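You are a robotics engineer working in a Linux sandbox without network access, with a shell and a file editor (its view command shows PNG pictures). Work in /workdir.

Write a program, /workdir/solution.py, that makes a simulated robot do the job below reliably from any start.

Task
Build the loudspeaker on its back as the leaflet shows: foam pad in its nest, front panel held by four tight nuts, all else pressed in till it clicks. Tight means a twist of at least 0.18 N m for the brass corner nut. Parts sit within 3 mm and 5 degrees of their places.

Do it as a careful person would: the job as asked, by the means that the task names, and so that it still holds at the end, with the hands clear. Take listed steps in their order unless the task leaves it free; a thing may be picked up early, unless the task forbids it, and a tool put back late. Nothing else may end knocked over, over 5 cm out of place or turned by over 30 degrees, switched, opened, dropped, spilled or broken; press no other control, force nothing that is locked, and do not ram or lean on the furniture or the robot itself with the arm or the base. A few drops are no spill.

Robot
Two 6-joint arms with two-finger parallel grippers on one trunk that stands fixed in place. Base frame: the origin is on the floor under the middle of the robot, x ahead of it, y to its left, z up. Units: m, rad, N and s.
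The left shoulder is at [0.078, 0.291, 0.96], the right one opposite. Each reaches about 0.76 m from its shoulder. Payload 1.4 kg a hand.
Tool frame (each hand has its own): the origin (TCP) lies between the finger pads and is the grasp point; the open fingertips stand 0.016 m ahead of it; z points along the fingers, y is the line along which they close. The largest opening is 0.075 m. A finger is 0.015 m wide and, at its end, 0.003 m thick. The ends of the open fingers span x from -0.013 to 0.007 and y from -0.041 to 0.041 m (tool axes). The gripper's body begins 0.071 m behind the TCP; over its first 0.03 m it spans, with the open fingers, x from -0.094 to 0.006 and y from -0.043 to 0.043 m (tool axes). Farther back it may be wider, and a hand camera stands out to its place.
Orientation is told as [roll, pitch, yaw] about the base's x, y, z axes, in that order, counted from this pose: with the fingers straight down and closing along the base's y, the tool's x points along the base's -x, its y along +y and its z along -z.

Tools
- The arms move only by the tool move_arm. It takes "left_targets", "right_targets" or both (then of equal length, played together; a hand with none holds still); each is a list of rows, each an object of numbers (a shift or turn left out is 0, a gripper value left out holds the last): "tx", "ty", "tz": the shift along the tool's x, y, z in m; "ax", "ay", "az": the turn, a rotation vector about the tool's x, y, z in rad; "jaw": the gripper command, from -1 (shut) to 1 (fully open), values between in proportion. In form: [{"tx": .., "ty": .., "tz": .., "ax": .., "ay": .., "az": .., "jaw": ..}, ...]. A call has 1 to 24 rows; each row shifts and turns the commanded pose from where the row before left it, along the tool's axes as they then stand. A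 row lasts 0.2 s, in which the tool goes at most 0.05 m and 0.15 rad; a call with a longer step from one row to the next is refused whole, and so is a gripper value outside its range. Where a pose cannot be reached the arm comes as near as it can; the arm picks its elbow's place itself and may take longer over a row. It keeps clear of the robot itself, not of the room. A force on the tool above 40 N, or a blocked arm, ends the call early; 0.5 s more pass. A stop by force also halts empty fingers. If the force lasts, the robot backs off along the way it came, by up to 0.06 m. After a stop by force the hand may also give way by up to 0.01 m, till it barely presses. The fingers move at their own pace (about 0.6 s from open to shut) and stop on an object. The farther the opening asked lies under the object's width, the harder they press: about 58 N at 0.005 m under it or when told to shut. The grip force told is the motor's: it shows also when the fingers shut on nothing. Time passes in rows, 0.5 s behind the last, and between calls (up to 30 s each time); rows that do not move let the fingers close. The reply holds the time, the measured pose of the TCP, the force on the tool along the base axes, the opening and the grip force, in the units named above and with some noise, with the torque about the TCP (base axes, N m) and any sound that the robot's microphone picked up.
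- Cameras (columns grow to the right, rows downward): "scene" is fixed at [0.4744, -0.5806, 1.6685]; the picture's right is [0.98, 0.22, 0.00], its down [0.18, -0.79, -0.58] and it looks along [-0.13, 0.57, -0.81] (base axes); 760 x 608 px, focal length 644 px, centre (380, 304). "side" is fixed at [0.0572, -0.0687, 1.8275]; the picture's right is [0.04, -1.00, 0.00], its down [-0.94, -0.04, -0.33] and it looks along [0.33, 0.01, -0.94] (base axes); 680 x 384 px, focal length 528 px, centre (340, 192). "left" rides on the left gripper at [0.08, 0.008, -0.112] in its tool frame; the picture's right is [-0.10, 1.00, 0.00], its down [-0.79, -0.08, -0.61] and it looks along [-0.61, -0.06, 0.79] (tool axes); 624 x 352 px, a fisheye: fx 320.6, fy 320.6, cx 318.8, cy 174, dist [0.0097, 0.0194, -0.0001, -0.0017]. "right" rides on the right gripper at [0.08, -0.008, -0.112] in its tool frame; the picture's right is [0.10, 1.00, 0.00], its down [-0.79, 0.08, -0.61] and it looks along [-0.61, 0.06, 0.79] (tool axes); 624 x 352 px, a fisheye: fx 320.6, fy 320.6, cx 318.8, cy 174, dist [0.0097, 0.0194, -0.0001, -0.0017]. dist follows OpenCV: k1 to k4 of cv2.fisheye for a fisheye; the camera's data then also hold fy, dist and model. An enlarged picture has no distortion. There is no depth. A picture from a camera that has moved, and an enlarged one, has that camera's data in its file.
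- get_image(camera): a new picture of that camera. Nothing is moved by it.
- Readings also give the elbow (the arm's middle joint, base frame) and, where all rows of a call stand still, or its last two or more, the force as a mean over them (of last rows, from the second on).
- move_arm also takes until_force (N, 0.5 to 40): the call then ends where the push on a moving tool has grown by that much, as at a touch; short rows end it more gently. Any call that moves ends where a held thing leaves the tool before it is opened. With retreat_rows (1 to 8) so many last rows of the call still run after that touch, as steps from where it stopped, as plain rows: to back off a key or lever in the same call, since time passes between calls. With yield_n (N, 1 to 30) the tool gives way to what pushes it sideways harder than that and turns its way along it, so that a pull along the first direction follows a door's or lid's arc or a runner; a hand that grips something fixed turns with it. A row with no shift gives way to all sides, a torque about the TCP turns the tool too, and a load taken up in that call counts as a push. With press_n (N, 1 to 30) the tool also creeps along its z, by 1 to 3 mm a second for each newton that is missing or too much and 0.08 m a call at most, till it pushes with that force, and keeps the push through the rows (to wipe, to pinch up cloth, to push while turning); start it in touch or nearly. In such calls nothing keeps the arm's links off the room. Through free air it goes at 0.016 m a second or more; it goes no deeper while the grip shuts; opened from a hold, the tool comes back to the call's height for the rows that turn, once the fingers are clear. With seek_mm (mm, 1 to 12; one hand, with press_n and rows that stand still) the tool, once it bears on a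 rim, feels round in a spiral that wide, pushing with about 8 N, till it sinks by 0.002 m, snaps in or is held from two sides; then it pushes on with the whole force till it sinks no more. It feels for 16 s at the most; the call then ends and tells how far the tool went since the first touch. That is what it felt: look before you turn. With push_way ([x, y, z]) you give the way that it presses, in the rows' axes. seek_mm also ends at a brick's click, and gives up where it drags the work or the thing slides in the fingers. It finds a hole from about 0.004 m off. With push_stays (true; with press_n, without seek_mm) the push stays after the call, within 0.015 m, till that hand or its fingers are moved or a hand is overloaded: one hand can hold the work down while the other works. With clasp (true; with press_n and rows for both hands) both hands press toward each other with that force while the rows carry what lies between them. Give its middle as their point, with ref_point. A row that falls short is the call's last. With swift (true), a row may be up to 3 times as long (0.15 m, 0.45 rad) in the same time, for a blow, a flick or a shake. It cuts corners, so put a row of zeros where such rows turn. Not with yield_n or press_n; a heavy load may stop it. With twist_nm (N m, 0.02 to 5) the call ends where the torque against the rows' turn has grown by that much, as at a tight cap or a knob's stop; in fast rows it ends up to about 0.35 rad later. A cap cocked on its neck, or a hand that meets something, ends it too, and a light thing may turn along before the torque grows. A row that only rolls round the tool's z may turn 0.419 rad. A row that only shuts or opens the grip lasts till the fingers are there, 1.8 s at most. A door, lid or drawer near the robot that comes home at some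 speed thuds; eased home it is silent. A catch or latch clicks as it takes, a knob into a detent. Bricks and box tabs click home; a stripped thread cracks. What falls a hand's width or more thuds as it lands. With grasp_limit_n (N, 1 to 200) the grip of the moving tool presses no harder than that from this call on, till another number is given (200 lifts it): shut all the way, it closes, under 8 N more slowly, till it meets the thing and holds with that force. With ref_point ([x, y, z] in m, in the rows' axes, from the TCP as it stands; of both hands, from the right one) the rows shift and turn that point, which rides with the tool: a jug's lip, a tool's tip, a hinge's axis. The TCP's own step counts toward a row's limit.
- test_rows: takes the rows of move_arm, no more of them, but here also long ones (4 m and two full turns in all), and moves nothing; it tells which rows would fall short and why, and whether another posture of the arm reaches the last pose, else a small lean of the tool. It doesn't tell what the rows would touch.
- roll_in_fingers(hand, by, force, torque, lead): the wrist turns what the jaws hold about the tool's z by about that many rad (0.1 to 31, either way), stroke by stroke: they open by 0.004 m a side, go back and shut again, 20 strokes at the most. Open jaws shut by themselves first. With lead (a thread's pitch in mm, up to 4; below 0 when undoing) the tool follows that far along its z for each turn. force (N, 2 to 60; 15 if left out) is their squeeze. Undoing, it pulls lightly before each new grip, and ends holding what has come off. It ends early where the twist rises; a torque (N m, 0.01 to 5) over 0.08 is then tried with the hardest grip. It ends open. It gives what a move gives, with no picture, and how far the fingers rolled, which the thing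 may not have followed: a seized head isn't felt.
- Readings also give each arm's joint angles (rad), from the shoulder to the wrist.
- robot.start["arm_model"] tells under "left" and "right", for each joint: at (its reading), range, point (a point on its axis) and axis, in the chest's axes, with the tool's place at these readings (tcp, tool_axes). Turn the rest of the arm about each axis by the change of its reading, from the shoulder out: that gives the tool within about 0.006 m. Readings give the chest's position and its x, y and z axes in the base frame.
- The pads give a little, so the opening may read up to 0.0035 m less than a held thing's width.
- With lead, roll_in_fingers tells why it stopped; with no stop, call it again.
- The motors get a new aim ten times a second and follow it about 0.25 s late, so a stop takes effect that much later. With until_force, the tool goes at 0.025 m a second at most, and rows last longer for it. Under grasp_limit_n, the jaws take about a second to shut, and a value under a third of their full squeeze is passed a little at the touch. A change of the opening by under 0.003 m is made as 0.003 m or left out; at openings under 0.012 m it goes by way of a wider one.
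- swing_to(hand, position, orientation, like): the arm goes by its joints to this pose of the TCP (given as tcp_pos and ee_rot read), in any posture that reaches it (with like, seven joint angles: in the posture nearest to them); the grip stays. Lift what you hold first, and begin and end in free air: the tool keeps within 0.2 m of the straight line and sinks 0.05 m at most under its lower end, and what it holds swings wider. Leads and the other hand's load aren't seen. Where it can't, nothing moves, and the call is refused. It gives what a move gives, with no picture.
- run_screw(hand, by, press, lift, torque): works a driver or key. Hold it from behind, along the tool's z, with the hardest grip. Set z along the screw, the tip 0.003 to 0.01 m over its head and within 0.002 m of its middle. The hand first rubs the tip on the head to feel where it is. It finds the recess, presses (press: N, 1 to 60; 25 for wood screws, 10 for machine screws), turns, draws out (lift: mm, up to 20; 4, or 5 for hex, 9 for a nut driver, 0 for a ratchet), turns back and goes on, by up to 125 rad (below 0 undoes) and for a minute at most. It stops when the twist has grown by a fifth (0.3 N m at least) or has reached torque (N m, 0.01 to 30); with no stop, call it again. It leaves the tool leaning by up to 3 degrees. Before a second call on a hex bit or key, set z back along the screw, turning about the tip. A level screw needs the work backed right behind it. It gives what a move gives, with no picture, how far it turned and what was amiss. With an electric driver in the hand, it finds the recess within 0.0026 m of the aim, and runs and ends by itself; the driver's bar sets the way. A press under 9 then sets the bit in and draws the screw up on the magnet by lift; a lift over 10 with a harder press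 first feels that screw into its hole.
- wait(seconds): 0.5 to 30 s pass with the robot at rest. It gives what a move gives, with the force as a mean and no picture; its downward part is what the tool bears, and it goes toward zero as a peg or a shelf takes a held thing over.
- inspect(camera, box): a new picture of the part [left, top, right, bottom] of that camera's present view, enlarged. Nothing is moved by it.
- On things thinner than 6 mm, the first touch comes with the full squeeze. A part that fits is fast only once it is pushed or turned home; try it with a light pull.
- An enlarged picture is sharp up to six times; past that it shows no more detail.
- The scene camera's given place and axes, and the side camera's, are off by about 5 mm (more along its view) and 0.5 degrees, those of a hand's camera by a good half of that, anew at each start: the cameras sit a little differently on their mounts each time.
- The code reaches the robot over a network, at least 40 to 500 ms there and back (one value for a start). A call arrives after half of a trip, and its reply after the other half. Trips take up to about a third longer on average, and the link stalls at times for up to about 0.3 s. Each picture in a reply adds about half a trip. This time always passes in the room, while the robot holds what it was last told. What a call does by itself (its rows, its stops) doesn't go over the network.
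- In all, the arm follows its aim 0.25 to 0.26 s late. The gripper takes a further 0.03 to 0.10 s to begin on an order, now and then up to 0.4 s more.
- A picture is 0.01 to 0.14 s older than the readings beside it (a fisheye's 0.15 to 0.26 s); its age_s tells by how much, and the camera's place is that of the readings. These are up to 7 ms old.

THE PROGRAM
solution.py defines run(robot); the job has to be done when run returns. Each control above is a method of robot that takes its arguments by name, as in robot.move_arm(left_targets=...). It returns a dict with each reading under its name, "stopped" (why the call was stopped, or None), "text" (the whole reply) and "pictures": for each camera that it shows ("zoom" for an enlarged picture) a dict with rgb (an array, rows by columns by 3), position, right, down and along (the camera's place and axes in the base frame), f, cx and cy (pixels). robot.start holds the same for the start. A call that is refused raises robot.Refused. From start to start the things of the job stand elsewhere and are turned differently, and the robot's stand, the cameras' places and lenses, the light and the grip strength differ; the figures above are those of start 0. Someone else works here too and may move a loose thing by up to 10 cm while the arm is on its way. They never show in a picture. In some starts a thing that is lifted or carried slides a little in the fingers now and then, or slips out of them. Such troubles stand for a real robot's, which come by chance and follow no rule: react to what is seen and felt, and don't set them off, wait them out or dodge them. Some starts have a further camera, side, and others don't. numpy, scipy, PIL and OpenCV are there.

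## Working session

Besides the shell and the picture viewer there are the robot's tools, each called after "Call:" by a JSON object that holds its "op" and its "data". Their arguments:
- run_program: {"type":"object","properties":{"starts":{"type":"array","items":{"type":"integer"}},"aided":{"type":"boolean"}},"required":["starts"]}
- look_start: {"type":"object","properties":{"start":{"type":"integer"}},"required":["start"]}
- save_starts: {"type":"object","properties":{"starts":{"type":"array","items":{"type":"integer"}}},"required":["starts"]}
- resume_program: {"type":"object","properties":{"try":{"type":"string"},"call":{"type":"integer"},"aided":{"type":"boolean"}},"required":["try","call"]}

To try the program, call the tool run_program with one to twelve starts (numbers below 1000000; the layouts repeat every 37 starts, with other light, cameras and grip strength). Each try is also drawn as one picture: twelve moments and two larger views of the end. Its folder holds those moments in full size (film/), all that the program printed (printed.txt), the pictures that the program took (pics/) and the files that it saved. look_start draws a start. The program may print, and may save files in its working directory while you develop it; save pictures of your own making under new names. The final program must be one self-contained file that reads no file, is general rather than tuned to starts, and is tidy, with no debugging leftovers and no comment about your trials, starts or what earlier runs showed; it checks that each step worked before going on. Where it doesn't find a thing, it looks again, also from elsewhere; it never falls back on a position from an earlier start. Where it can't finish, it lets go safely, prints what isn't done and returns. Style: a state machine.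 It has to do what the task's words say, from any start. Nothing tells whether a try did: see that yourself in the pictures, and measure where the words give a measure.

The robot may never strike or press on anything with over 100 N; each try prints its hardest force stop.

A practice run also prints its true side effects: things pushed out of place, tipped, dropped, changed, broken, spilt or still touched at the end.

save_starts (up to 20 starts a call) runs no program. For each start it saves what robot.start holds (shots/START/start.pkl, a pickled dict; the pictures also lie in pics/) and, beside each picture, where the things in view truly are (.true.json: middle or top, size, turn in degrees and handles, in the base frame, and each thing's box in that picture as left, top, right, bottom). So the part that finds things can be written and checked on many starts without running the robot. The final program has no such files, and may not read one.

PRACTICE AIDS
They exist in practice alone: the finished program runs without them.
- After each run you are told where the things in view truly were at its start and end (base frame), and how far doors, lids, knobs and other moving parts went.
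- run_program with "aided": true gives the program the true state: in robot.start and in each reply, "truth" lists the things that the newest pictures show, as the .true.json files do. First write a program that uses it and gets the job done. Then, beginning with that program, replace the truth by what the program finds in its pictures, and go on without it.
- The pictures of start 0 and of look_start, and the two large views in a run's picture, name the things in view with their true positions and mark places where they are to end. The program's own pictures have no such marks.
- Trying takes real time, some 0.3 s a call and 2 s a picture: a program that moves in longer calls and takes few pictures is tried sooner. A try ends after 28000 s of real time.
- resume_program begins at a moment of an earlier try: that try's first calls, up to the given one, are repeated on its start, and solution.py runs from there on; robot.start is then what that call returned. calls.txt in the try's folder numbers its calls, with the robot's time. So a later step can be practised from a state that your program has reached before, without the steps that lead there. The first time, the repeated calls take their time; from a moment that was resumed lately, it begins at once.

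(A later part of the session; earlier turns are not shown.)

Call:
{"op": "run_program", "data": {"starts": [6,8,9,12,13,15,17,18,7,4], "aided": true}}

```text
start 6: the program ran to its end; ended at 2439 s after 1216 calls; force stops 0; side effects: none; picture: runs/043_start6/film.png
truly, at the start (base frame, m): yellow foam pad middle [0.551, 0.319, 0.784], turned -90.0 degrees; cream front panel middle [0.476, 0.172, 0.789], turned -90.0 degrees; green crossover board middle [0.357, 0.318, 0.785], turned -87.0 degrees; blue capacitor middle [0.659, 0.359, 0.768], turned -31.0 degrees; brass corner nut middle [0.371, -0.136, 0.776], turned -90.0 degrees; brass corner nut middle [0.36, -0.195, 0.776], turned -54.0 degrees; brass corner nut middle [0.371, -0.252, 0.776], turned -90.0 degrees; brass corner nut middle [0.371, -0.279, 0.776], turned -120.0 degrees; woofer middle [0.556, -0.166, 0.803], turned -90.0 degrees; silver trim ring middle [0.556, -0.306, 0.775], turned -90.0 degrees; tweeter middle [0.429, -0.181, 0.786], turned -113.0 degrees; grey port tube middle [0.329, 0.074, 0.785], turned 83.0 degrees; grey port tube middle [0.438, -0.365, 0.785], turned -64.0 degrees; speaker cabinet middle [0.476, -0.006, 0.823], turned -90.0 degrees; speaker work board middle [0.476, -0.006, 0.773], turned -90.0 degrees
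truly, at the end (base frame, m): yellow foam pad middle [0.428, -0.001, 0.794], turned -88.0 degrees; cream front panel middle [0.473, 0.0, 0.86], turned -88.0 degrees; green crossover board middle [0.526, 0.001, 0.795], turned -88.0 degrees; blue capacitor middle [0.527, -0.018, 0.801], turned -104.0 degrees; brass corner nut middle [0.379, -0.062, 0.87], turned -90.0 degrees; brass corner nut middle [0.569, 0.06, 0.87], turned -56.0 degrees; brass corner nut middle [0.375, 0.052, 0.87], turned 89.0 degrees; brass corner nut middle [0.573, -0.054, 0.87], turned -86.0 degrees; woofer middle [0.437, -0.002, 0.856], turned 167.0 degrees; silver trim ring middle [0.437, -0.002, 0.873], turned -58.0 degrees; tweeter middle [0.543, 0.002, 0.865], turned -112.0 degrees; grey port tube middle [0.508, 0.045, 0.855], turned 99.0 degrees; grey port tube middle [0.512, -0.043, 0.855], turned -111.0 degrees
truly, parts that move: lighter trigger slides from 0 (shut) to 3 (open) mm: -0 at the start, -0 to -0 on the way, -0 at the end
left: [] t 2439 cpu 114 mem 219 capacitor:noway capacitor:noway

start 8: the program ran to its end; ended at 2326 s after 1033 calls; force stops 0; side effects: none; picture: runs/043_start8/film.png
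truly, at the start (base frame, m): yellow foam pad middle [0.501, 0.419, 0.784], turned -90.0 degrees; cream front panel middle [0.426, 0.272, 0.789], turned -90.0 degrees; green crossover board middle [0.304, 0.428, 0.785], turned 158.0 degrees; blue capacitor middle [0.398, 0.459, 0.779], turned -73.0 degrees; brass corner nut middle [0.321, -0.036, 0.776], turned -90.0 degrees; brass corner nut middle [0.321, -0.094, 0.776], turned -90.0 degrees; brass corner nut middle [0.321, -0.152, 0.776], turned -90.0 degrees; brass corner nut middle [0.292, -0.211, 0.776], turned -135.0 degrees; woofer middle [0.506, -0.066, 0.803], turned -90.0 degrees; silver trim ring middle [0.506, -0.206, 0.775], turned -90.0 degrees; tweeter middle [0.461, -0.284, 0.786], turned 11.0 degrees; grey port tube middle [0.393, -0.243, 0.785], turned -91.0 degrees; grey port tube middle [0.355, -0.075, 0.785], turned 96.0 degrees; speaker cabinet middle [0.426, 0.094, 0.823], turned -90.0 degrees; speaker work board middle [0.426, 0.094, 0.773], turned -90.0 degrees
truly, at the end (base frame, m): yellow foam pad middle [0.379, 0.095, 0.794], turned -90.0 degrees; cream front panel middle [0.425, 0.096, 0.86], turned -90.0 degrees; green crossover board middle [0.477, 0.095, 0.795], turned -90.0 degrees; blue capacitor middle [0.477, 0.076, 0.801], turned 76.0 degrees; brass corner nut middle [0.328, 0.039, 0.87], turned -88.0 degrees; brass corner nut middle [0.523, 0.152, 0.87], turned -74.0 degrees; brass corner nut middle [0.329, 0.153, 0.87], turned 57.0 degrees; brass corner nut middle [0.522, 0.038, 0.87], turned -103.0 degrees; woofer middle [0.389, 0.096, 0.856], turned -75.0 degrees; silver trim ring middle [0.389, 0.096, 0.873], turned -47.0 degrees; tweeter middle [0.495, 0.096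, 0.865], turned 55.0 degrees; grey port tube middle [0.462, 0.14, 0.855], turned -130.0 degrees; grey port tube middle [0.461, 0.052, 0.855], turned -55.0 degrees
truly, parts that move: lighter trigger slides from 0 (shut) to 3 (open) mm: -0 at the start, -0 to -0 on the way, -0 at the end
left: [] t 2326 cpu 88 mem 192

start 9: the program ran to its end; ended at 2348 s after 1151 calls; force stops 0; side effects: none; picture: runs/043_start9/film.png
truly, at the start (base frame, m): yellow foam pad middle [0.551, 0.369, 0.784], turned -90.0 degrees; cream front panel middle [0.476, 0.222, 0.789], turned -90.0 degrees; green crossover board middle [0.328, 0.405, 0.785], turned -125.0 degrees; blue capacitor middle [0.425, 0.412, 0.779], turned -42.0 degrees; brass corner nut middle [0.371, -0.086, 0.776], turned -90.0 degrees; brass corner nut middle [0.371, -0.144, 0.776], turned -90.0 degrees; brass corner nut middle [0.371, -0.202, 0.776], turned -90.0 degrees; brass corner nut middle [0.371, -0.26, 0.776], turned -90.0 degrees; woofer middle [0.556, -0.116, 0.803], turned -90.0 degrees; silver trim ring middle [0.556, -0.256, 0.775], turned -90.0 degrees; tweeter middle [0.366, -0.305, 0.786], turned 125.0 degrees; grey port tube middle [0.404, -0.144, 0.785], turned -117.0 degrees; grey port tube middle [0.58, -0.323, 0.785], turned -3.0 degrees; speaker cabinet middle [0.476, 0.044, 0.823], turned -90.0 degrees; speaker work board middle [0.476, 0.044, 0.773], turned -90.0 degrees
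truly, at the end (base frame, m): yellow foam pad middle [0.431, 0.039, 0.794], turned -90.0 degrees; cream front panel middle [0.477, 0.04, 0.86], turned -90.0 degrees; green crossover board middle [0.53, 0.04, 0.795], turned -90.0 degrees; blue capacitor middle [0.53, 0.021, 0.801], turned 47.0 degrees; brass corner nut middle [0.381, -0.017, 0.87], turned -88.0 degrees; brass corner nut middle [0.574, 0.097, 0.87], turned 153.0 degrees; brass corner nut middle [0.38, 0.097, 0.87], turned 91.0 degrees; brass corner nut middle [0.575, -0.017, 0.87], turned 58.0 degrees; woofer middle [0.441, 0.039, 0.856], turned -60.0 degrees; silver trim ring middle [0.441, 0.039, 0.873], turned -44.0 degrees; tweeter middle [0.547, 0.04, 0.865], turned 155.0 degrees; grey port tube middle [0.514, -0.004, 0.855], turned -172.0 degrees; grey port tube middle [0.514, 0.084, 0.855], turned -69.0 degrees
truly, parts that move: lighter trigger slides from 0 (shut) to 3 (open) mm: -0 at the start, -0 to -0 on the way, -0 at the end; music box lid turns from 0 (shut) to 100 (open) degrees: -0 at the start, -0 to -0 on the way, -0 at the end; coffee mill crank turns from 0 (shut) to 360 (open) degrees: 0 at the start, 0 to 0 on the way, 0 at the end
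left: [] t 2348 cpu 96 mem 188

start 12: the program ran to its end; ended at 1245 s after 601 calls; force stops 0; side effects: none; picture: runs/043_start12/film.png
truly, at the start (base frame, m): yellow foam pad middle [0.601, 0.369, 0.784], turned -90.0 degrees; cream front panel middle [0.526, 0.222, 0.789], turned -90.0 degrees; green crossover board middle [0.444, 0.422, 0.785], turned 114.0 degrees; blue capacitor middle [0.496, 0.413, 0.779], turned -19.0 degrees; brass corner nut middle [0.421, -0.086, 0.776], turned -90.0 degrees; brass corner nut middle [0.421, -0.144, 0.776], turned -90.0 degrees; brass corner nut middle [0.421, -0.202, 0.776], turned -90.0 degrees; brass corner nut middle [0.394, -0.251, 0.776], turned -7.0 degrees; woofer middle [0.606, -0.116, 0.803], turned -90.0 degrees; silver trim ring middle [0.606, -0.256, 0.775], turned -90.0 degrees; tweeter middle [0.469, -0.065, 0.786], turned -67.0 degrees; grey port tube middle [0.499, -0.271, 0.785], turned -3.0 degrees; grey port tube middle [0.484, -0.371, 0.773], turned -172.0 degrees; speaker cabinet middle [0.526, 0.044, 0.823], turned -90.0 degrees; speaker work board middle [0.526, 0.044, 0.773], turned -90.0 degrees
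truly, at the end (base frame, m): yellow foam pad middle [0.402, 0.044, 0.794], turned 91.0 degrees; cream front panel middle [0.448, 0.045, 0.86], turned -89.0 degrees; green crossover board middle [0.5, 0.046, 0.795], turned -89.0 degrees; blue capacitor middle [0.501, 0.027, 0.801], turned 17.0 degrees; brass corner nut middle [0.353, -0.014, 0.87], turned 118.0 degrees; brass corner nut middle [0.544, 0.104, 0.87], turned -102.0 degrees; brass corner nut middle [0.454, -0.154, 0.776], turned -91.0 degrees; brass corner nut middle [0.394, -0.251, 0.776], turned -7.0 degrees; woofer middle [0.606, -0.116, 0.803], turned -90.0 degrees; silver trim ring middle [0.606, -0.256, 0.775], turned -90.0 degrees; tweeter middle [0.469, -0.065, 0.786], turned -67.0 degrees; grey port tube middle [0.498, -0.276, 0.784], turned -82.0 degrees; grey port tube middle [0.484, -0.371, 0.773], turned -172.0 degrees
truly, parts that move: lighter trigger slides from 0 (shut) to 3 (open) mm: -0 at the start, -0 to -0 on the way, -0 at the end
left: ['nut', 'nut', 'tube', 'tube', 'tweeter', 'woofer', 'ring'] t 1245 cpu 76 mem 196 nut:LOOK:TypeError

start 13: the program ran to its end; ended at 2372 s after 1140 calls; force stops 0; side effects: none; picture: runs/043_start13/film.png
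truly, at the start (base frame, m): yellow foam pad middle [0.501, 0.319, 0.784], turned -90.0 degrees; cream front panel middle [0.426, 0.172, 0.789], turned -90.0 degrees; green crossover board middle [0.277, 0.331, 0.785], turned 135.0 degrees; blue capacitor middle [0.488, 0.368, 0.779], turned 177.0 degrees; brass corner nut middle [0.305, -0.102, 0.776], turned 32.0 degrees; brass corner nut middle [0.321, -0.194, 0.776], turned -90.0 degrees; brass corner nut middle [0.321, -0.252, 0.776], turned -90.0 degrees; brass corner nut middle [0.321, -0.31, 0.776], turned -90.0 degrees; woofer middle [0.506, -0.166, 0.803], turned -90.0 degrees; silver trim ring middle [0.506, -0.306, 0.775], turned -90.0 degrees; tweeter middle [0.282, -0.398, 0.781], turned -27.0 degrees; grey port tube middle [0.508, -0.399, 0.78], turned -90.0 degrees; grey port tube middle [0.418, -0.416, 0.773], turned -129.0 degrees; speaker cabinet middle [0.426, -0.006, 0.823], turned -90.0 degrees; speaker work board middle [0.426, -0.006, 0.773], turned -90.0 degrees; loudspeaker leaflet middle [0.678, -0.1, 0.893], turned -90.0 degrees
truly, at the end (base frame, m): yellow foam pad middle [0.353, -0.007, 0.794], turned -89.0 degrees; cream front panel middle [0.399, -0.005, 0.86], turned -89.0 degrees; green crossover board middle [0.451, -0.004, 0.795], turned -89.0 degrees; blue capacitor middle [0.452, -0.023, 0.801], turned -13.0 degrees; brass corner nut middle [0.304, -0.065, 0.87], turned -123.0 degrees; brass corner nut middle [0.495, 0.054, 0.87], turned -56.0 degrees; brass corner nut middle [0.301, 0.049, 0.87], turned -43.0 degrees; brass corner nut middle [0.498, -0.06, 0.87], turned 55.0 degrees; woofer middle [0.363, -0.006, 0.856], turned -63.0 degrees; silver trim ring middle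 [0.363, -0.006, 0.873], turned -44.0 degrees; tweeter middle [0.469, -0.004, 0.865], turned 178.0 degrees; grey port tube middle [0.437, -0.048, 0.855], turned -52.0 degrees; grey port tube middle [0.435, 0.04, 0.855], turned -22.0 degrees
truly, parts that move: lighter trigger slides from 0 (shut) to 3 (open) mm: -0 at the start, -0 to -0 on the way, -0 at the end; coffee mill crank turns from 0 (shut) to 360 (open) degrees: 0 at the start, 0 to 0 on the way, 0 at the end; music box lid turns from 0 (shut) to 100 (open) degrees: -0 at the start, -0 to -0 on the way, -0 at the end
left: [] t 2372 cpu 107 mem 199

start 15: the program ran to its end; ended at 176 s after 85 calls; force stops 0; side effects: none; picture: runs/043_start15/film.png
truly, at the start (base frame, m): yellow foam pad middle [0.451, 0.319, 0.784], turned -90.0 degrees; cream front panel middle [0.376, 0.172, 0.789], turned -90.0 degrees; green crossover board middle [0.221, 0.354, 0.784], turned 21.0 degrees; blue capacitor middle [0.336, 0.287, 0.779], turned -154.0 degrees; brass corner nut middle [0.271, -0.136, 0.776], turned -90.0 degrees; brass corner nut middle [0.271, -0.194, 0.776], turned -90.0 degrees; brass corner nut middle [0.271, -0.252, 0.776], turned -90.0 degrees; brass corner nut middle [0.268, -0.307, 0.776], turned 175.0 degrees; woofer middle [0.456, -0.166, 0.803], turned -90.0 degrees; silver trim ring middle [0.456, -0.306, 0.775], turned -90.0 degrees; tweeter middle [0.348, -0.146, 0.786], turned -90.0 degrees; grey port tube middle [0.328, -0.306, 0.784], turned -143.0 degrees; grey port tube middle [0.303, -0.393, 0.78], turned -69.0 degrees; speaker cabinet middle [0.376, -0.006, 0.823], turned -90.0 degrees; speaker work board middle [0.376, -0.006, 0.773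], turned -90.0 degrees; loudspeaker leaflet middle [0.64, -0.098, 0.893], turned -89.0 degrees
truly, at the end (base frame, m): yellow foam pad middle [0.451, 0.319, 0.784], turned -90.0 degrees; cream front panel middle [0.376, 0.172, 0.789], turned -90.0 degrees; green crossover board middle [0.221, 0.354, 0.784], turned 21.0 degrees; blue capacitor middle [0.336, 0.287, 0.779], turned -154.0 degrees; brass corner nut middle [0.271, -0.136, 0.776], turned -90.0 degrees; brass corner nut middle [0.271, -0.194, 0.776], turned -90.0 degrees; brass corner nut middle [0.271, -0.252, 0.776], turned -90.0 degrees; brass corner nut middle [0.268, -0.307, 0.776], turned 175.0 degrees; woofer middle [0.456, -0.166, 0.803], turned -90.0 degrees; silver trim ring middle [0.456, -0.306, 0.775], turned -90.0 degrees; tweeter middle [0.348, -0.146, 0.786], turned -90.0 degrees; grey port tube middle [0.328, -0.306, 0.784], turned -143.0 degrees; grey port tube middle [0.303, -0.393, 0.78], turned -69.0 degrees; lighter trigger middle [0.516, 0.655, 0.788], slid to -0.0 (shut 0.0, open 0.003); coffee pot middle [0.57, -0.413, 0.805], turned 90.0 degrees; candle lighter middle [0.513, 0.641, 0.772], turned -100.0 degrees
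truly, parts that move: lighter trigger slides from 0 (shut) to 3 (open) mm: -0 at the start, -0 to -0 on the way, -0 at the end
left: ['crossover', 'capacitor', 'foam', 'panel', 'nut', 'nut', 'nut', 'nut', 'tube', 'tube', 'tweeter', 'woofer', 'ring'] t 176 cpu 101 mem 236 crossover:noway crossover:noway crossover:noway crossover:noway crossover:noway crossover:noway crossover:noway crossover:noway crossover:noway crossover:noway crossover:noway crossover:noway

start 17: the program ran to its end; ended at 2333 s after 1143 calls; force stops 0; side effects: none; picture: runs/043_start17/film.png
truly, at the start (base frame, m): yellow foam pad middle [0.551, 0.319, 0.784], turned -90.0 degrees; cream front panel middle [0.476, 0.172, 0.789], turned -90.0 degrees; green crossover board middle [0.441, 0.367, 0.785], turned 74.0 degrees; blue capacitor middle [0.336, 0.238, 0.779], turned -38.0 degrees; brass corner nut middle [0.371, -0.136, 0.776], turned -90.0 degrees; brass corner nut middle [0.371, -0.194, 0.776], turned -90.0 degrees; brass corner nut middle [0.365, -0.234, 0.776], turned 81.0 degrees; brass corner nut middle [0.371, -0.31, 0.776], turned -90.0 degrees; woofer middle [0.556, -0.166, 0.803], turned -90.0 degrees; silver trim ring middle [0.556, -0.306, 0.775], turned -90.0 degrees; tweeter middle [0.413, -0.129, 0.786], turned -53.0 degrees; grey port tube middle [0.339, -0.346, 0.785], turned -137.0 degrees; grey port tube middle [0.434, -0.321, 0.785], turned 41.0 degrees; speaker cabinet middle [0.476, -0.006, 0.823], turned -90.0 degrees; speaker work board middle [0.476, -0.006, 0.773], turned -90.0 degrees
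truly, at the end (base frame, m): yellow foam pad middle [0.427, -0.008, 0.794], turned -92.0 degrees; cream front panel middle [0.473, -0.008, 0.86], turned -92.0 degrees; green crossover board middle [0.526, -0.01, 0.795], turned -92.0 degrees; blue capacitor middle [0.525, -0.029, 0.801], turned 89.0 degrees; brass corner nut middle [0.375, -0.062, 0.87], turned -161.0 degrees; brass corner nut middle [0.572, 0.045, 0.87], turned -95.0 degrees; brass corner nut middle [0.378, 0.051, 0.87], turned 134.0 degrees; brass corner nut middle [0.569, -0.069, 0.87], turned 54.0 degrees; woofer middle [0.437, -0.007, 0.856], turned -62.0 degrees; silver trim ring middle [0.437, -0.007, 0.873], turned -16.0 degrees; tweeter middle [0.543, -0.01, 0.865], turned -54.0 degrees; grey port tube middle [0.511, 0.035, 0.855], turned -103.0 degrees; grey port tube middle [0.509, -0.053, 0.855], turned 124.0 degrees
truly, parts that move: lighter trigger slides from 0 (shut) to 3 (open) mm: -0 at the start, -0 to -0 on the way, -0 at the end; music box lid turns from 0 (shut) to 100 (open) degrees: -0 at the start, -0 to -0 on the way, -0 at the end
left: [] t 2333 cpu 93 mem 198

start 18: the program ran to its end; ended at 2089 s after 1130 calls; force stops 0; side effects: none; picture: runs/043_start18/film.png
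truly, at the start (base frame, m): yellow foam pad middle [0.48, 0.349, 0.784], turned -45.0 degrees; cream front panel middle [0.426, 0.172, 0.789], turned -90.0 degrees; green crossover board middle [0.291, 0.351, 0.785], turned 85.0 degrees; blue capacitor middle [0.356, 0.317, 0.779], turned -76.0 degrees; brass corner nut middle [0.321, -0.136, 0.776], turned -90.0 degrees; brass corner nut middle [0.321, -0.194, 0.776], turned -90.0 degrees; brass corner nut middle [0.322, -0.244, 0.776], turned 138.0 degrees; brass corner nut middle [0.321, -0.31, 0.776], turned -90.0 degrees; woofer middle [0.506, -0.166, 0.803], turned -90.0 degrees; silver trim ring middle [0.506, -0.306, 0.775], turned -90.0 degrees; tweeter middle [0.398, -0.146, 0.786], turned -90.0 degrees; grey port tube middle [0.431, -0.37, 0.785], turned 88.0 degrees; grey port tube middle [0.479, -0.382, 0.785], turned -171.0 degrees; speaker cabinet middle [0.426, -0.006, 0.823], turned -90.0 degrees; speaker work board middle [0.426, -0.006, 0.773], turned -90.0 degrees; coffee pot middle [0.62, -0.413, 0.805], turned 90.0 degrees
truly, at the end (base frame, m): yellow foam pad middle [0.381, -0.003, 0.794], turned -92.0 degrees; cream front panel middle [0.427, -0.003, 0.86], turned -92.0 degrees; green crossover board middle [0.479, -0.004, 0.795], turned -91.0 degrees; blue capacitor middle [0.479, -0.023, 0.801], turned 159.0 degrees; brass corner nut middle [0.329, -0.057, 0.87], turned -94.0 degrees; brass corner nut middle [0.526, 0.052, 0.87], turned -62.0 degrees; brass corner nut middle [0.332, 0.057, 0.87], turned -174.0 degrees; brass corner nut middle [0.523, -0.062, 0.87], turned -66.0 degrees; woofer middle [0.391, -0.002, 0.856], turned 148.0 degrees; silver trim ring middle [0.391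, -0.002, 0.873], turned -46.0 degrees; tweeter middle [0.497, -0.005, 0.865], turned 148.0 degrees; grey port tube middle [0.462, -0.048, 0.855], turned -175.0 degrees; grey port tube middle [0.465, 0.04, 0.855], turned -159.0 degrees; lighter trigger middle [0.565, 0.656, 0.788], slid to -0.0 (shut 0.0, open 0.003)
truly, parts that move: lighter trigger slides from 0 (shut) to 3 (open) mm: -0 at the start, -0 to -0 on the way, -0 at the end; music box lid turns from 0 (shut) to 100 (open) degrees: -0 at the start, -0 to -0 on the way, -0 at the end
left: [] t 2089 cpu 97 mem 200 tube:SET_DOWN:Stopped tube:search

start 7: the program ran to its end; ended at 2639 s after 1230 calls; force stops 0; side effects: none; picture: runs/043_start7/film.png
truly, at the start (base frame, m): yellow foam pad middle [0.495, 0.252, 0.784], turned 155.0 degrees; cream front panel middle [0.426, 0.072, 0.789], turned -90.0 degrees; green crossover board middle [0.308, 0.266, 0.785], turned 139.0 degrees; blue capacitor middle [0.397, 0.221, 0.779], turned 168.0 degrees; brass corner nut middle [0.321, -0.236, 0.776], turned -90.0 degrees; brass corner nut middle [0.321, -0.294, 0.776], turned -90.0 degrees; brass corner nut middle [0.321, -0.352, 0.776], turned -90.0 degrees; brass corner nut middle [0.321, -0.41, 0.776], turned -90.0 degrees; woofer middle [0.506, -0.266, 0.803], turned -90.0 degrees; silver trim ring middle [0.506, -0.406, 0.775], turned -90.0 degrees; tweeter middle [0.398, -0.246, 0.786], turned -90.0 degrees; grey port tube middle [0.514, -0.48, 0.785], turned -19.0 degrees; grey port tube middle [0.395, -0.461, 0.785], turned 3.0 degrees; speaker cabinet middle [0.426, -0.106, 0.823], turned -90.0 degrees; speaker work board middle [0.426, -0.106, 0.773],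 turned -90.0 degrees; loudspeaker leaflet middle [0.688, -0.185, 0.893], turned -89.0 degrees
truly, at the end (base frame, m): yellow foam pad middle [0.38, -0.104, 0.794], turned 87.0 degrees; cream front panel middle [0.425, -0.107, 0.86], turned -93.0 degrees; green crossover board middle [0.477, -0.111, 0.795], turned -94.0 degrees; blue capacitor middle [0.476, -0.13, 0.801], turned 88.0 degrees; brass corner nut middle [0.325, -0.159, 0.87], turned -109.0 degrees; brass corner nut middle [0.526, -0.057, 0.87], turned 166.0 degrees; brass corner nut middle [0.332, -0.046, 0.87], turned 105.0 degrees; brass corner nut middle [0.519, -0.171, 0.87], turned 149.0 degrees; woofer middle [0.389, -0.105, 0.856], turned -64.0 degrees; silver trim ring middle [0.389, -0.105, 0.873], turned -79.0 degrees; tweeter middle [0.495, -0.111, 0.865], turned -94.0 degrees; grey port tube middle [0.464, -0.066, 0.855], turned -160.0 degrees; grey port tube middle [0.459, -0.153, 0.855], turned -116.0 degrees; lighter trigger middle [0.566, 0.555, 0.788], slid to -0.0 (shut 0.0, open 0.003); candle lighter middle [0.563, 0.541, 0.772], turned -100.0 degrees
truly, parts that move: lighter trigger slides from 0 (shut) to 3 (open) mm: -0 at the start, -0 to -0 on the way, -0 at the end; brown carton front bottom flap turns from 90 (shut) to 0 (open) degrees: 0 at the start, 0 to 0 on the way, 0 at the end; brown carton right bottom flap turns from 90 (shut) to 0 (open) degrees: -0 at the start, -0 to -0 on the way, -0 at the end; coffee mill crank turns from 0 (shut) to 360 (open) degrees: 0 at the start, 0 to 0 on the way, 0 at the end; music box lid turns from 0 (shut) to 100 (open) degrees: -0 at the start, -0 to -0 on the way, -0 at the end
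left: [] t 2639 cpu 107 mem 199 crossover:INSERT:OutOfReach panel:INSERT:Trouble tube:search

start 4: the program ran to its end; ended at 313 s after 124 calls; force stops 0; side effects: none; picture: runs/043_start4/film.png
truly, at the start (base frame, m): yellow foam pad middle [0.401, 0.369, 0.784], turned -90.0 degrees; cream front panel middle [0.326, 0.222, 0.789], turned -90.0 degrees; green crossover board middle [0.225, 0.429, 0.785], turned 121.0 degrees; blue capacitor middle [0.189, 0.121, 0.779], turned 63.0 degrees; brass corner nut middle [0.221, -0.086, 0.776], turned -90.0 degrees; brass corner nut middle [0.221, -0.144, 0.776], turned -90.0 degrees; brass corner nut middle [0.221, -0.202, 0.776], turned -90.0 degrees; brass corner nut middle [0.221, -0.26, 0.776], turned -90.0 degrees; woofer middle [0.406, -0.116, 0.803], turned -90.0 degrees; silver trim ring middle [0.406, -0.256, 0.775], turned -90.0 degrees; tweeter middle [0.283, -0.287, 0.786], turned 172.0 degrees; grey port tube middle [0.312, -0.106, 0.785], turned -93.0 degrees; grey port tube middle [0.247, -0.06, 0.785], turned 174.0 degrees; speaker cabinet middle [0.326, 0.044, 0.823], turned -90.0 degrees; speaker work board middle [0.326, 0.044, 0.773], turned -90.0 degrees; loudspeaker leaflet middle [0.578, -0.05, 0.893], turned -90.0 degrees
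truly, at the end (base frame, m): yellow foam pad middle [0.401, 0.369, 0.784], turned -90.0 degrees; cream front panel middle [0.326, 0.222, 0.789], turned -90.0 degrees; green crossover board middle [0.378, 0.044, 0.795], turned -90.0 degrees; blue capacitor middle [0.191, 0.121, 0.779], turned -7.0 degrees; brass corner nut middle [0.221, -0.086, 0.776], turned -90.0 degrees; brass corner nut middle [0.221, -0.144, 0.776], turned -90.0 degrees; brass corner nut middle [0.221, -0.202, 0.776], turned -90.0 degrees; brass corner nut middle [0.221, -0.26, 0.776], turned -90.0 degrees; woofer middle [0.406, -0.116, 0.803], turned -90.0 degrees; silver trim ring middle [0.406, -0.256, 0.775], turned -90.0 degrees; tweeter middle [0.283, -0.287, 0.786], turned 172.0 degrees; grey port tube middle [0.317, -0.106, 0.784], turned -14.0 degrees; grey port tube middle [0.247, -0.065, 0.784], turned -107.0 degrees; lighter trigger middle [0.465, 0.706, 0.788], slid to -0.0 (shut 0.0, open 0.003); coffee pot middle [0.52, -0.363, 0.805], turned 90.0 degrees; candle snuffer middle [0.527, 0.663, 0.782], turned -92.0 degrees
truly, parts that move: lighter trigger slides from 0 (shut) to 3 (open) mm: -0 at the start, -0 to -0 on the way, -0 at the end; music box lid turns from 0 (shut) to 100 (open) degrees: -0 at the start, -0 to -0 on the way, -0 at the end
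left: ['capacitor', 'foam', 'panel', 'nut', 'nut', 'nut', 'nut', 'tube', 'tube', 'tweeter', 'woofer', 'ring'] t 313 cpu 151 mem 221 capacitor:noway capacitor:noway capacitor:noway capacitor:noway capacitor:noway capacitor:noway capacitor:noway capacitor:noway capacitor:noway capacitor:noway capacitor:noway capacitor:noway
```

```bash
cd /workdir && ls && ls src dev runs | head -150 && wc -l src/* && grep -n -B30 -A3 "TypeError" runs/043_start12/log.txt | head -120
```

```text
build.py
dev
pics
runs
shots
solution.py
src
start0
tools_sum.py
view
dev:
__pycache__
ba.py
ba2.py
base.py
bs.py
c1.py
c2.py
c3.py
c4.py
cal1.py
cal2.py
collect.py
d24.py
e1.py
e2.py
e3.py
e4.py
e5.py
e60.py
e61.py
e62.py
ed.py
ev.py
exp.py
f1.py
fb.py
fd.py
fe.py
fk.py
fs.py
fs.sh
geo1.py
geo2.py
geo3.py
geo4.py
geo5.py
geo6.py
harness.py
ins.py
jobs.txt
lg
lib.py
m1.py
mont.py
mv.py
names.py
nut1.py
pg.py
pk
poses.pkl
r1.py
r2.py
reach.py
sc
sl
ss.py
st.py
stiff.py
sv.py
sv2.py
sv3.py
sv4.py
sv5.py
sv6.py
sv7.py
sw.py
t1.py
t2.py
t3.py
t4.py
t5.py
t50.py
t51.py
t52.py
t6.py
t7.py
t8.py
tu.py
vis.py
vis0.py

runs:
002_start0
003_start0
004_start0
005_start0
006_start0
007_start0
007_start3
008_start3
008_start5
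009_start0
010_start3
011_start3
012_start3
013_start0
013_start3
014_start2
015_start2
016_start2
017_start2
018_start2
019_start2
020_start2
021_start2
022_start2
023_start2
024_start0
024_start1
024_start10
024_start11
024_start2
024_start3
024_start4
024_start5
024_start6
024_start7
024_start8
024_start9
025_start2
025_start3
026_start2
026_start3
027_start3
028_start0
028_start1
028_start2
028_start3
028_start4
028_start5
028_start6
028_start7
028_start8
028_start9
029_start8
030_start10
030_start11
030_start12
030_start3
030_start4
030_start5
031_start3
032_start10
032_start11
032_start3
032_start5
033_start5
034_start5
035_start5
   134 src/10_math.py
   309 src/20_vision.py
   148 src/30_models.py
   449 src/40_arm.py
   236 src/50_scene.py
   230 src/55_find.py
   257 src/60_plan.py
   244 src/65_bench.py
   513 src/70_builder.py
     4 src/90_main.py
  2524 total
411-   back 42/40/-0 [3.9 -1.1 14.7] w 49.7 F [-3.   2.8 -0.3] Mz -0.030 lag [7.2 15.0 -9.5 18.4 19.1 16.5]
412-SCREW nut c554 t1140 u74 r1770
413-   cabinet 0.63/210 [-1.1 0.9 0.7] [-1.1 -4.9 3.3] total [-78.4 -0.2 13.1] true [-78.0 0.0 -1553.3] #109
414-   trim 43/40/1 [3.6 -2.7 2.9] -> [0.2 0.3 -0.6] 2 calls
415-   jaw 13 -> 20.8
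416-   turn 0.15 -90/39/-1 [1.4 -2.5 8.4] w 20.8 F [-4.9  0.4 -0.1] Mz +0.060 lag [-8.2 5.8 0.9 13.6 -37.7 -50.8]
417-   back 43/40/0 [2.2 1.4 12.2] w 49.7 F [-2.9  1.8 -0.3] Mz -0.020 lag [8.7 13.2 -13.7 12.0 15.7 13.2]
418-SCREW nut c560 t1156 u75 r1795
419-   cabinet 0.63/213 [-0.1 -0.2 0.8] [-0.6 -5.0 -0.2] total [-78.1 -0.5 12.9] true [-78.0 0.0 -1553.3] #110
420-   trim 43/39/-0 [1.1 0.9 0.8] -> [0.4 -0.2 1.1] 2 calls
421-   jaw 13 -> 20.7
422-   turn 0.15 -91/39/-1 [1.1 -2.7 10.2] w 22.2 F [-4.8  1.2 -0.3] Mz +0.160 lag [-6.5 17.5 -15.7 23.7 -30.5 -44.5]
423-   jaw 50 -> 50.0
424-TIGHTEN nut c568 t1172 u75 r1823
425-   cabinet 0.65/200 [-0.5 1.0 0.0] [1.4 -2.4 1.1] total [-78.3 0.6 14.0] true [-78.0 0.0 -1553.3] #111
426-   nut 0.68 height 0.2 err [0.2 0.1 1.1] y-96 t0 at [96.0 59.0 99.5] #112
427-   trim 25/40/1 [2.5 -1.8 -0.6] -> [-0.4 -0.1 -1.6] 3 calls
428-   jaw 13 -> 21.0
429-   tighten 17/41/0 [1.8 1.0 10.0] w 20.2 F [ 0.4 -1.1  1.2] Mz +0.330 lag [-5.3 -31.4 13.8 -8.1 -37.3 -36.9]
430-   tighten 14/41/1 [1.9 0.8 9.9] w 20.2 F [ 1.5 -1.   2.1] Mz +0.370 lag [-4.8 -35.3 22.7 -18.3 -37.8 -42.8]
431-   tighten 12/41/1 [1.9 0.6 9.7] w 20.2 F [ 1.8 -1.2  1.6] Mz +0.380 lag [-4.4 -38.2 28.5 -24.4 -36.9 -44.6]
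432-   tighten 10/41/0 [1.9 0.4 9.8] w 20.4 F [ 1.6 -2.4  1.2] Mz +0.460 lag [-5.2 -30.2 10.7 -2.3 -38.0 -39.6]
433-   jaw 50 -> 50.3
434-LOOK nut c584 t1200 u75 r1868
435-   see nut r 120/-10/0 0.66 moved [0.0 -0.2 -0.3] 0.2deg tilt 0 err [-2.1 1.0 0.2] y-90 t0 #113
436-PLAN nut c589 t1214 u75 r1878
437-   plan nut right 2.5 final -90/-10/0 -59/-10/0 G [0.8 0.0 19.0] open [44.5 44.5]
438-PICK nut c589 t1214 u75 r1878
439-   see nut r -90/-10/0 0.03 moved [0.0 0.0 0.0] 0.0deg tilt 0 err [-29.1 -48.0 0.2] y-7 t0 #114
440-LOOK nut c594 t1225 u75 r1887
441:   TROUBLE enter:73 / look:153 / examine:169 / overlay:11 / outline_in:195 / outlines:188 / inv:72 TypeError("'NoneType' object is not subscriptable")
442-FINISH nut c599 t1237 u76 r1895
443-Not done: nut, nut, tube, tube, tweeter, woofer, ring ('NoneType' object is not subscriptable)
```

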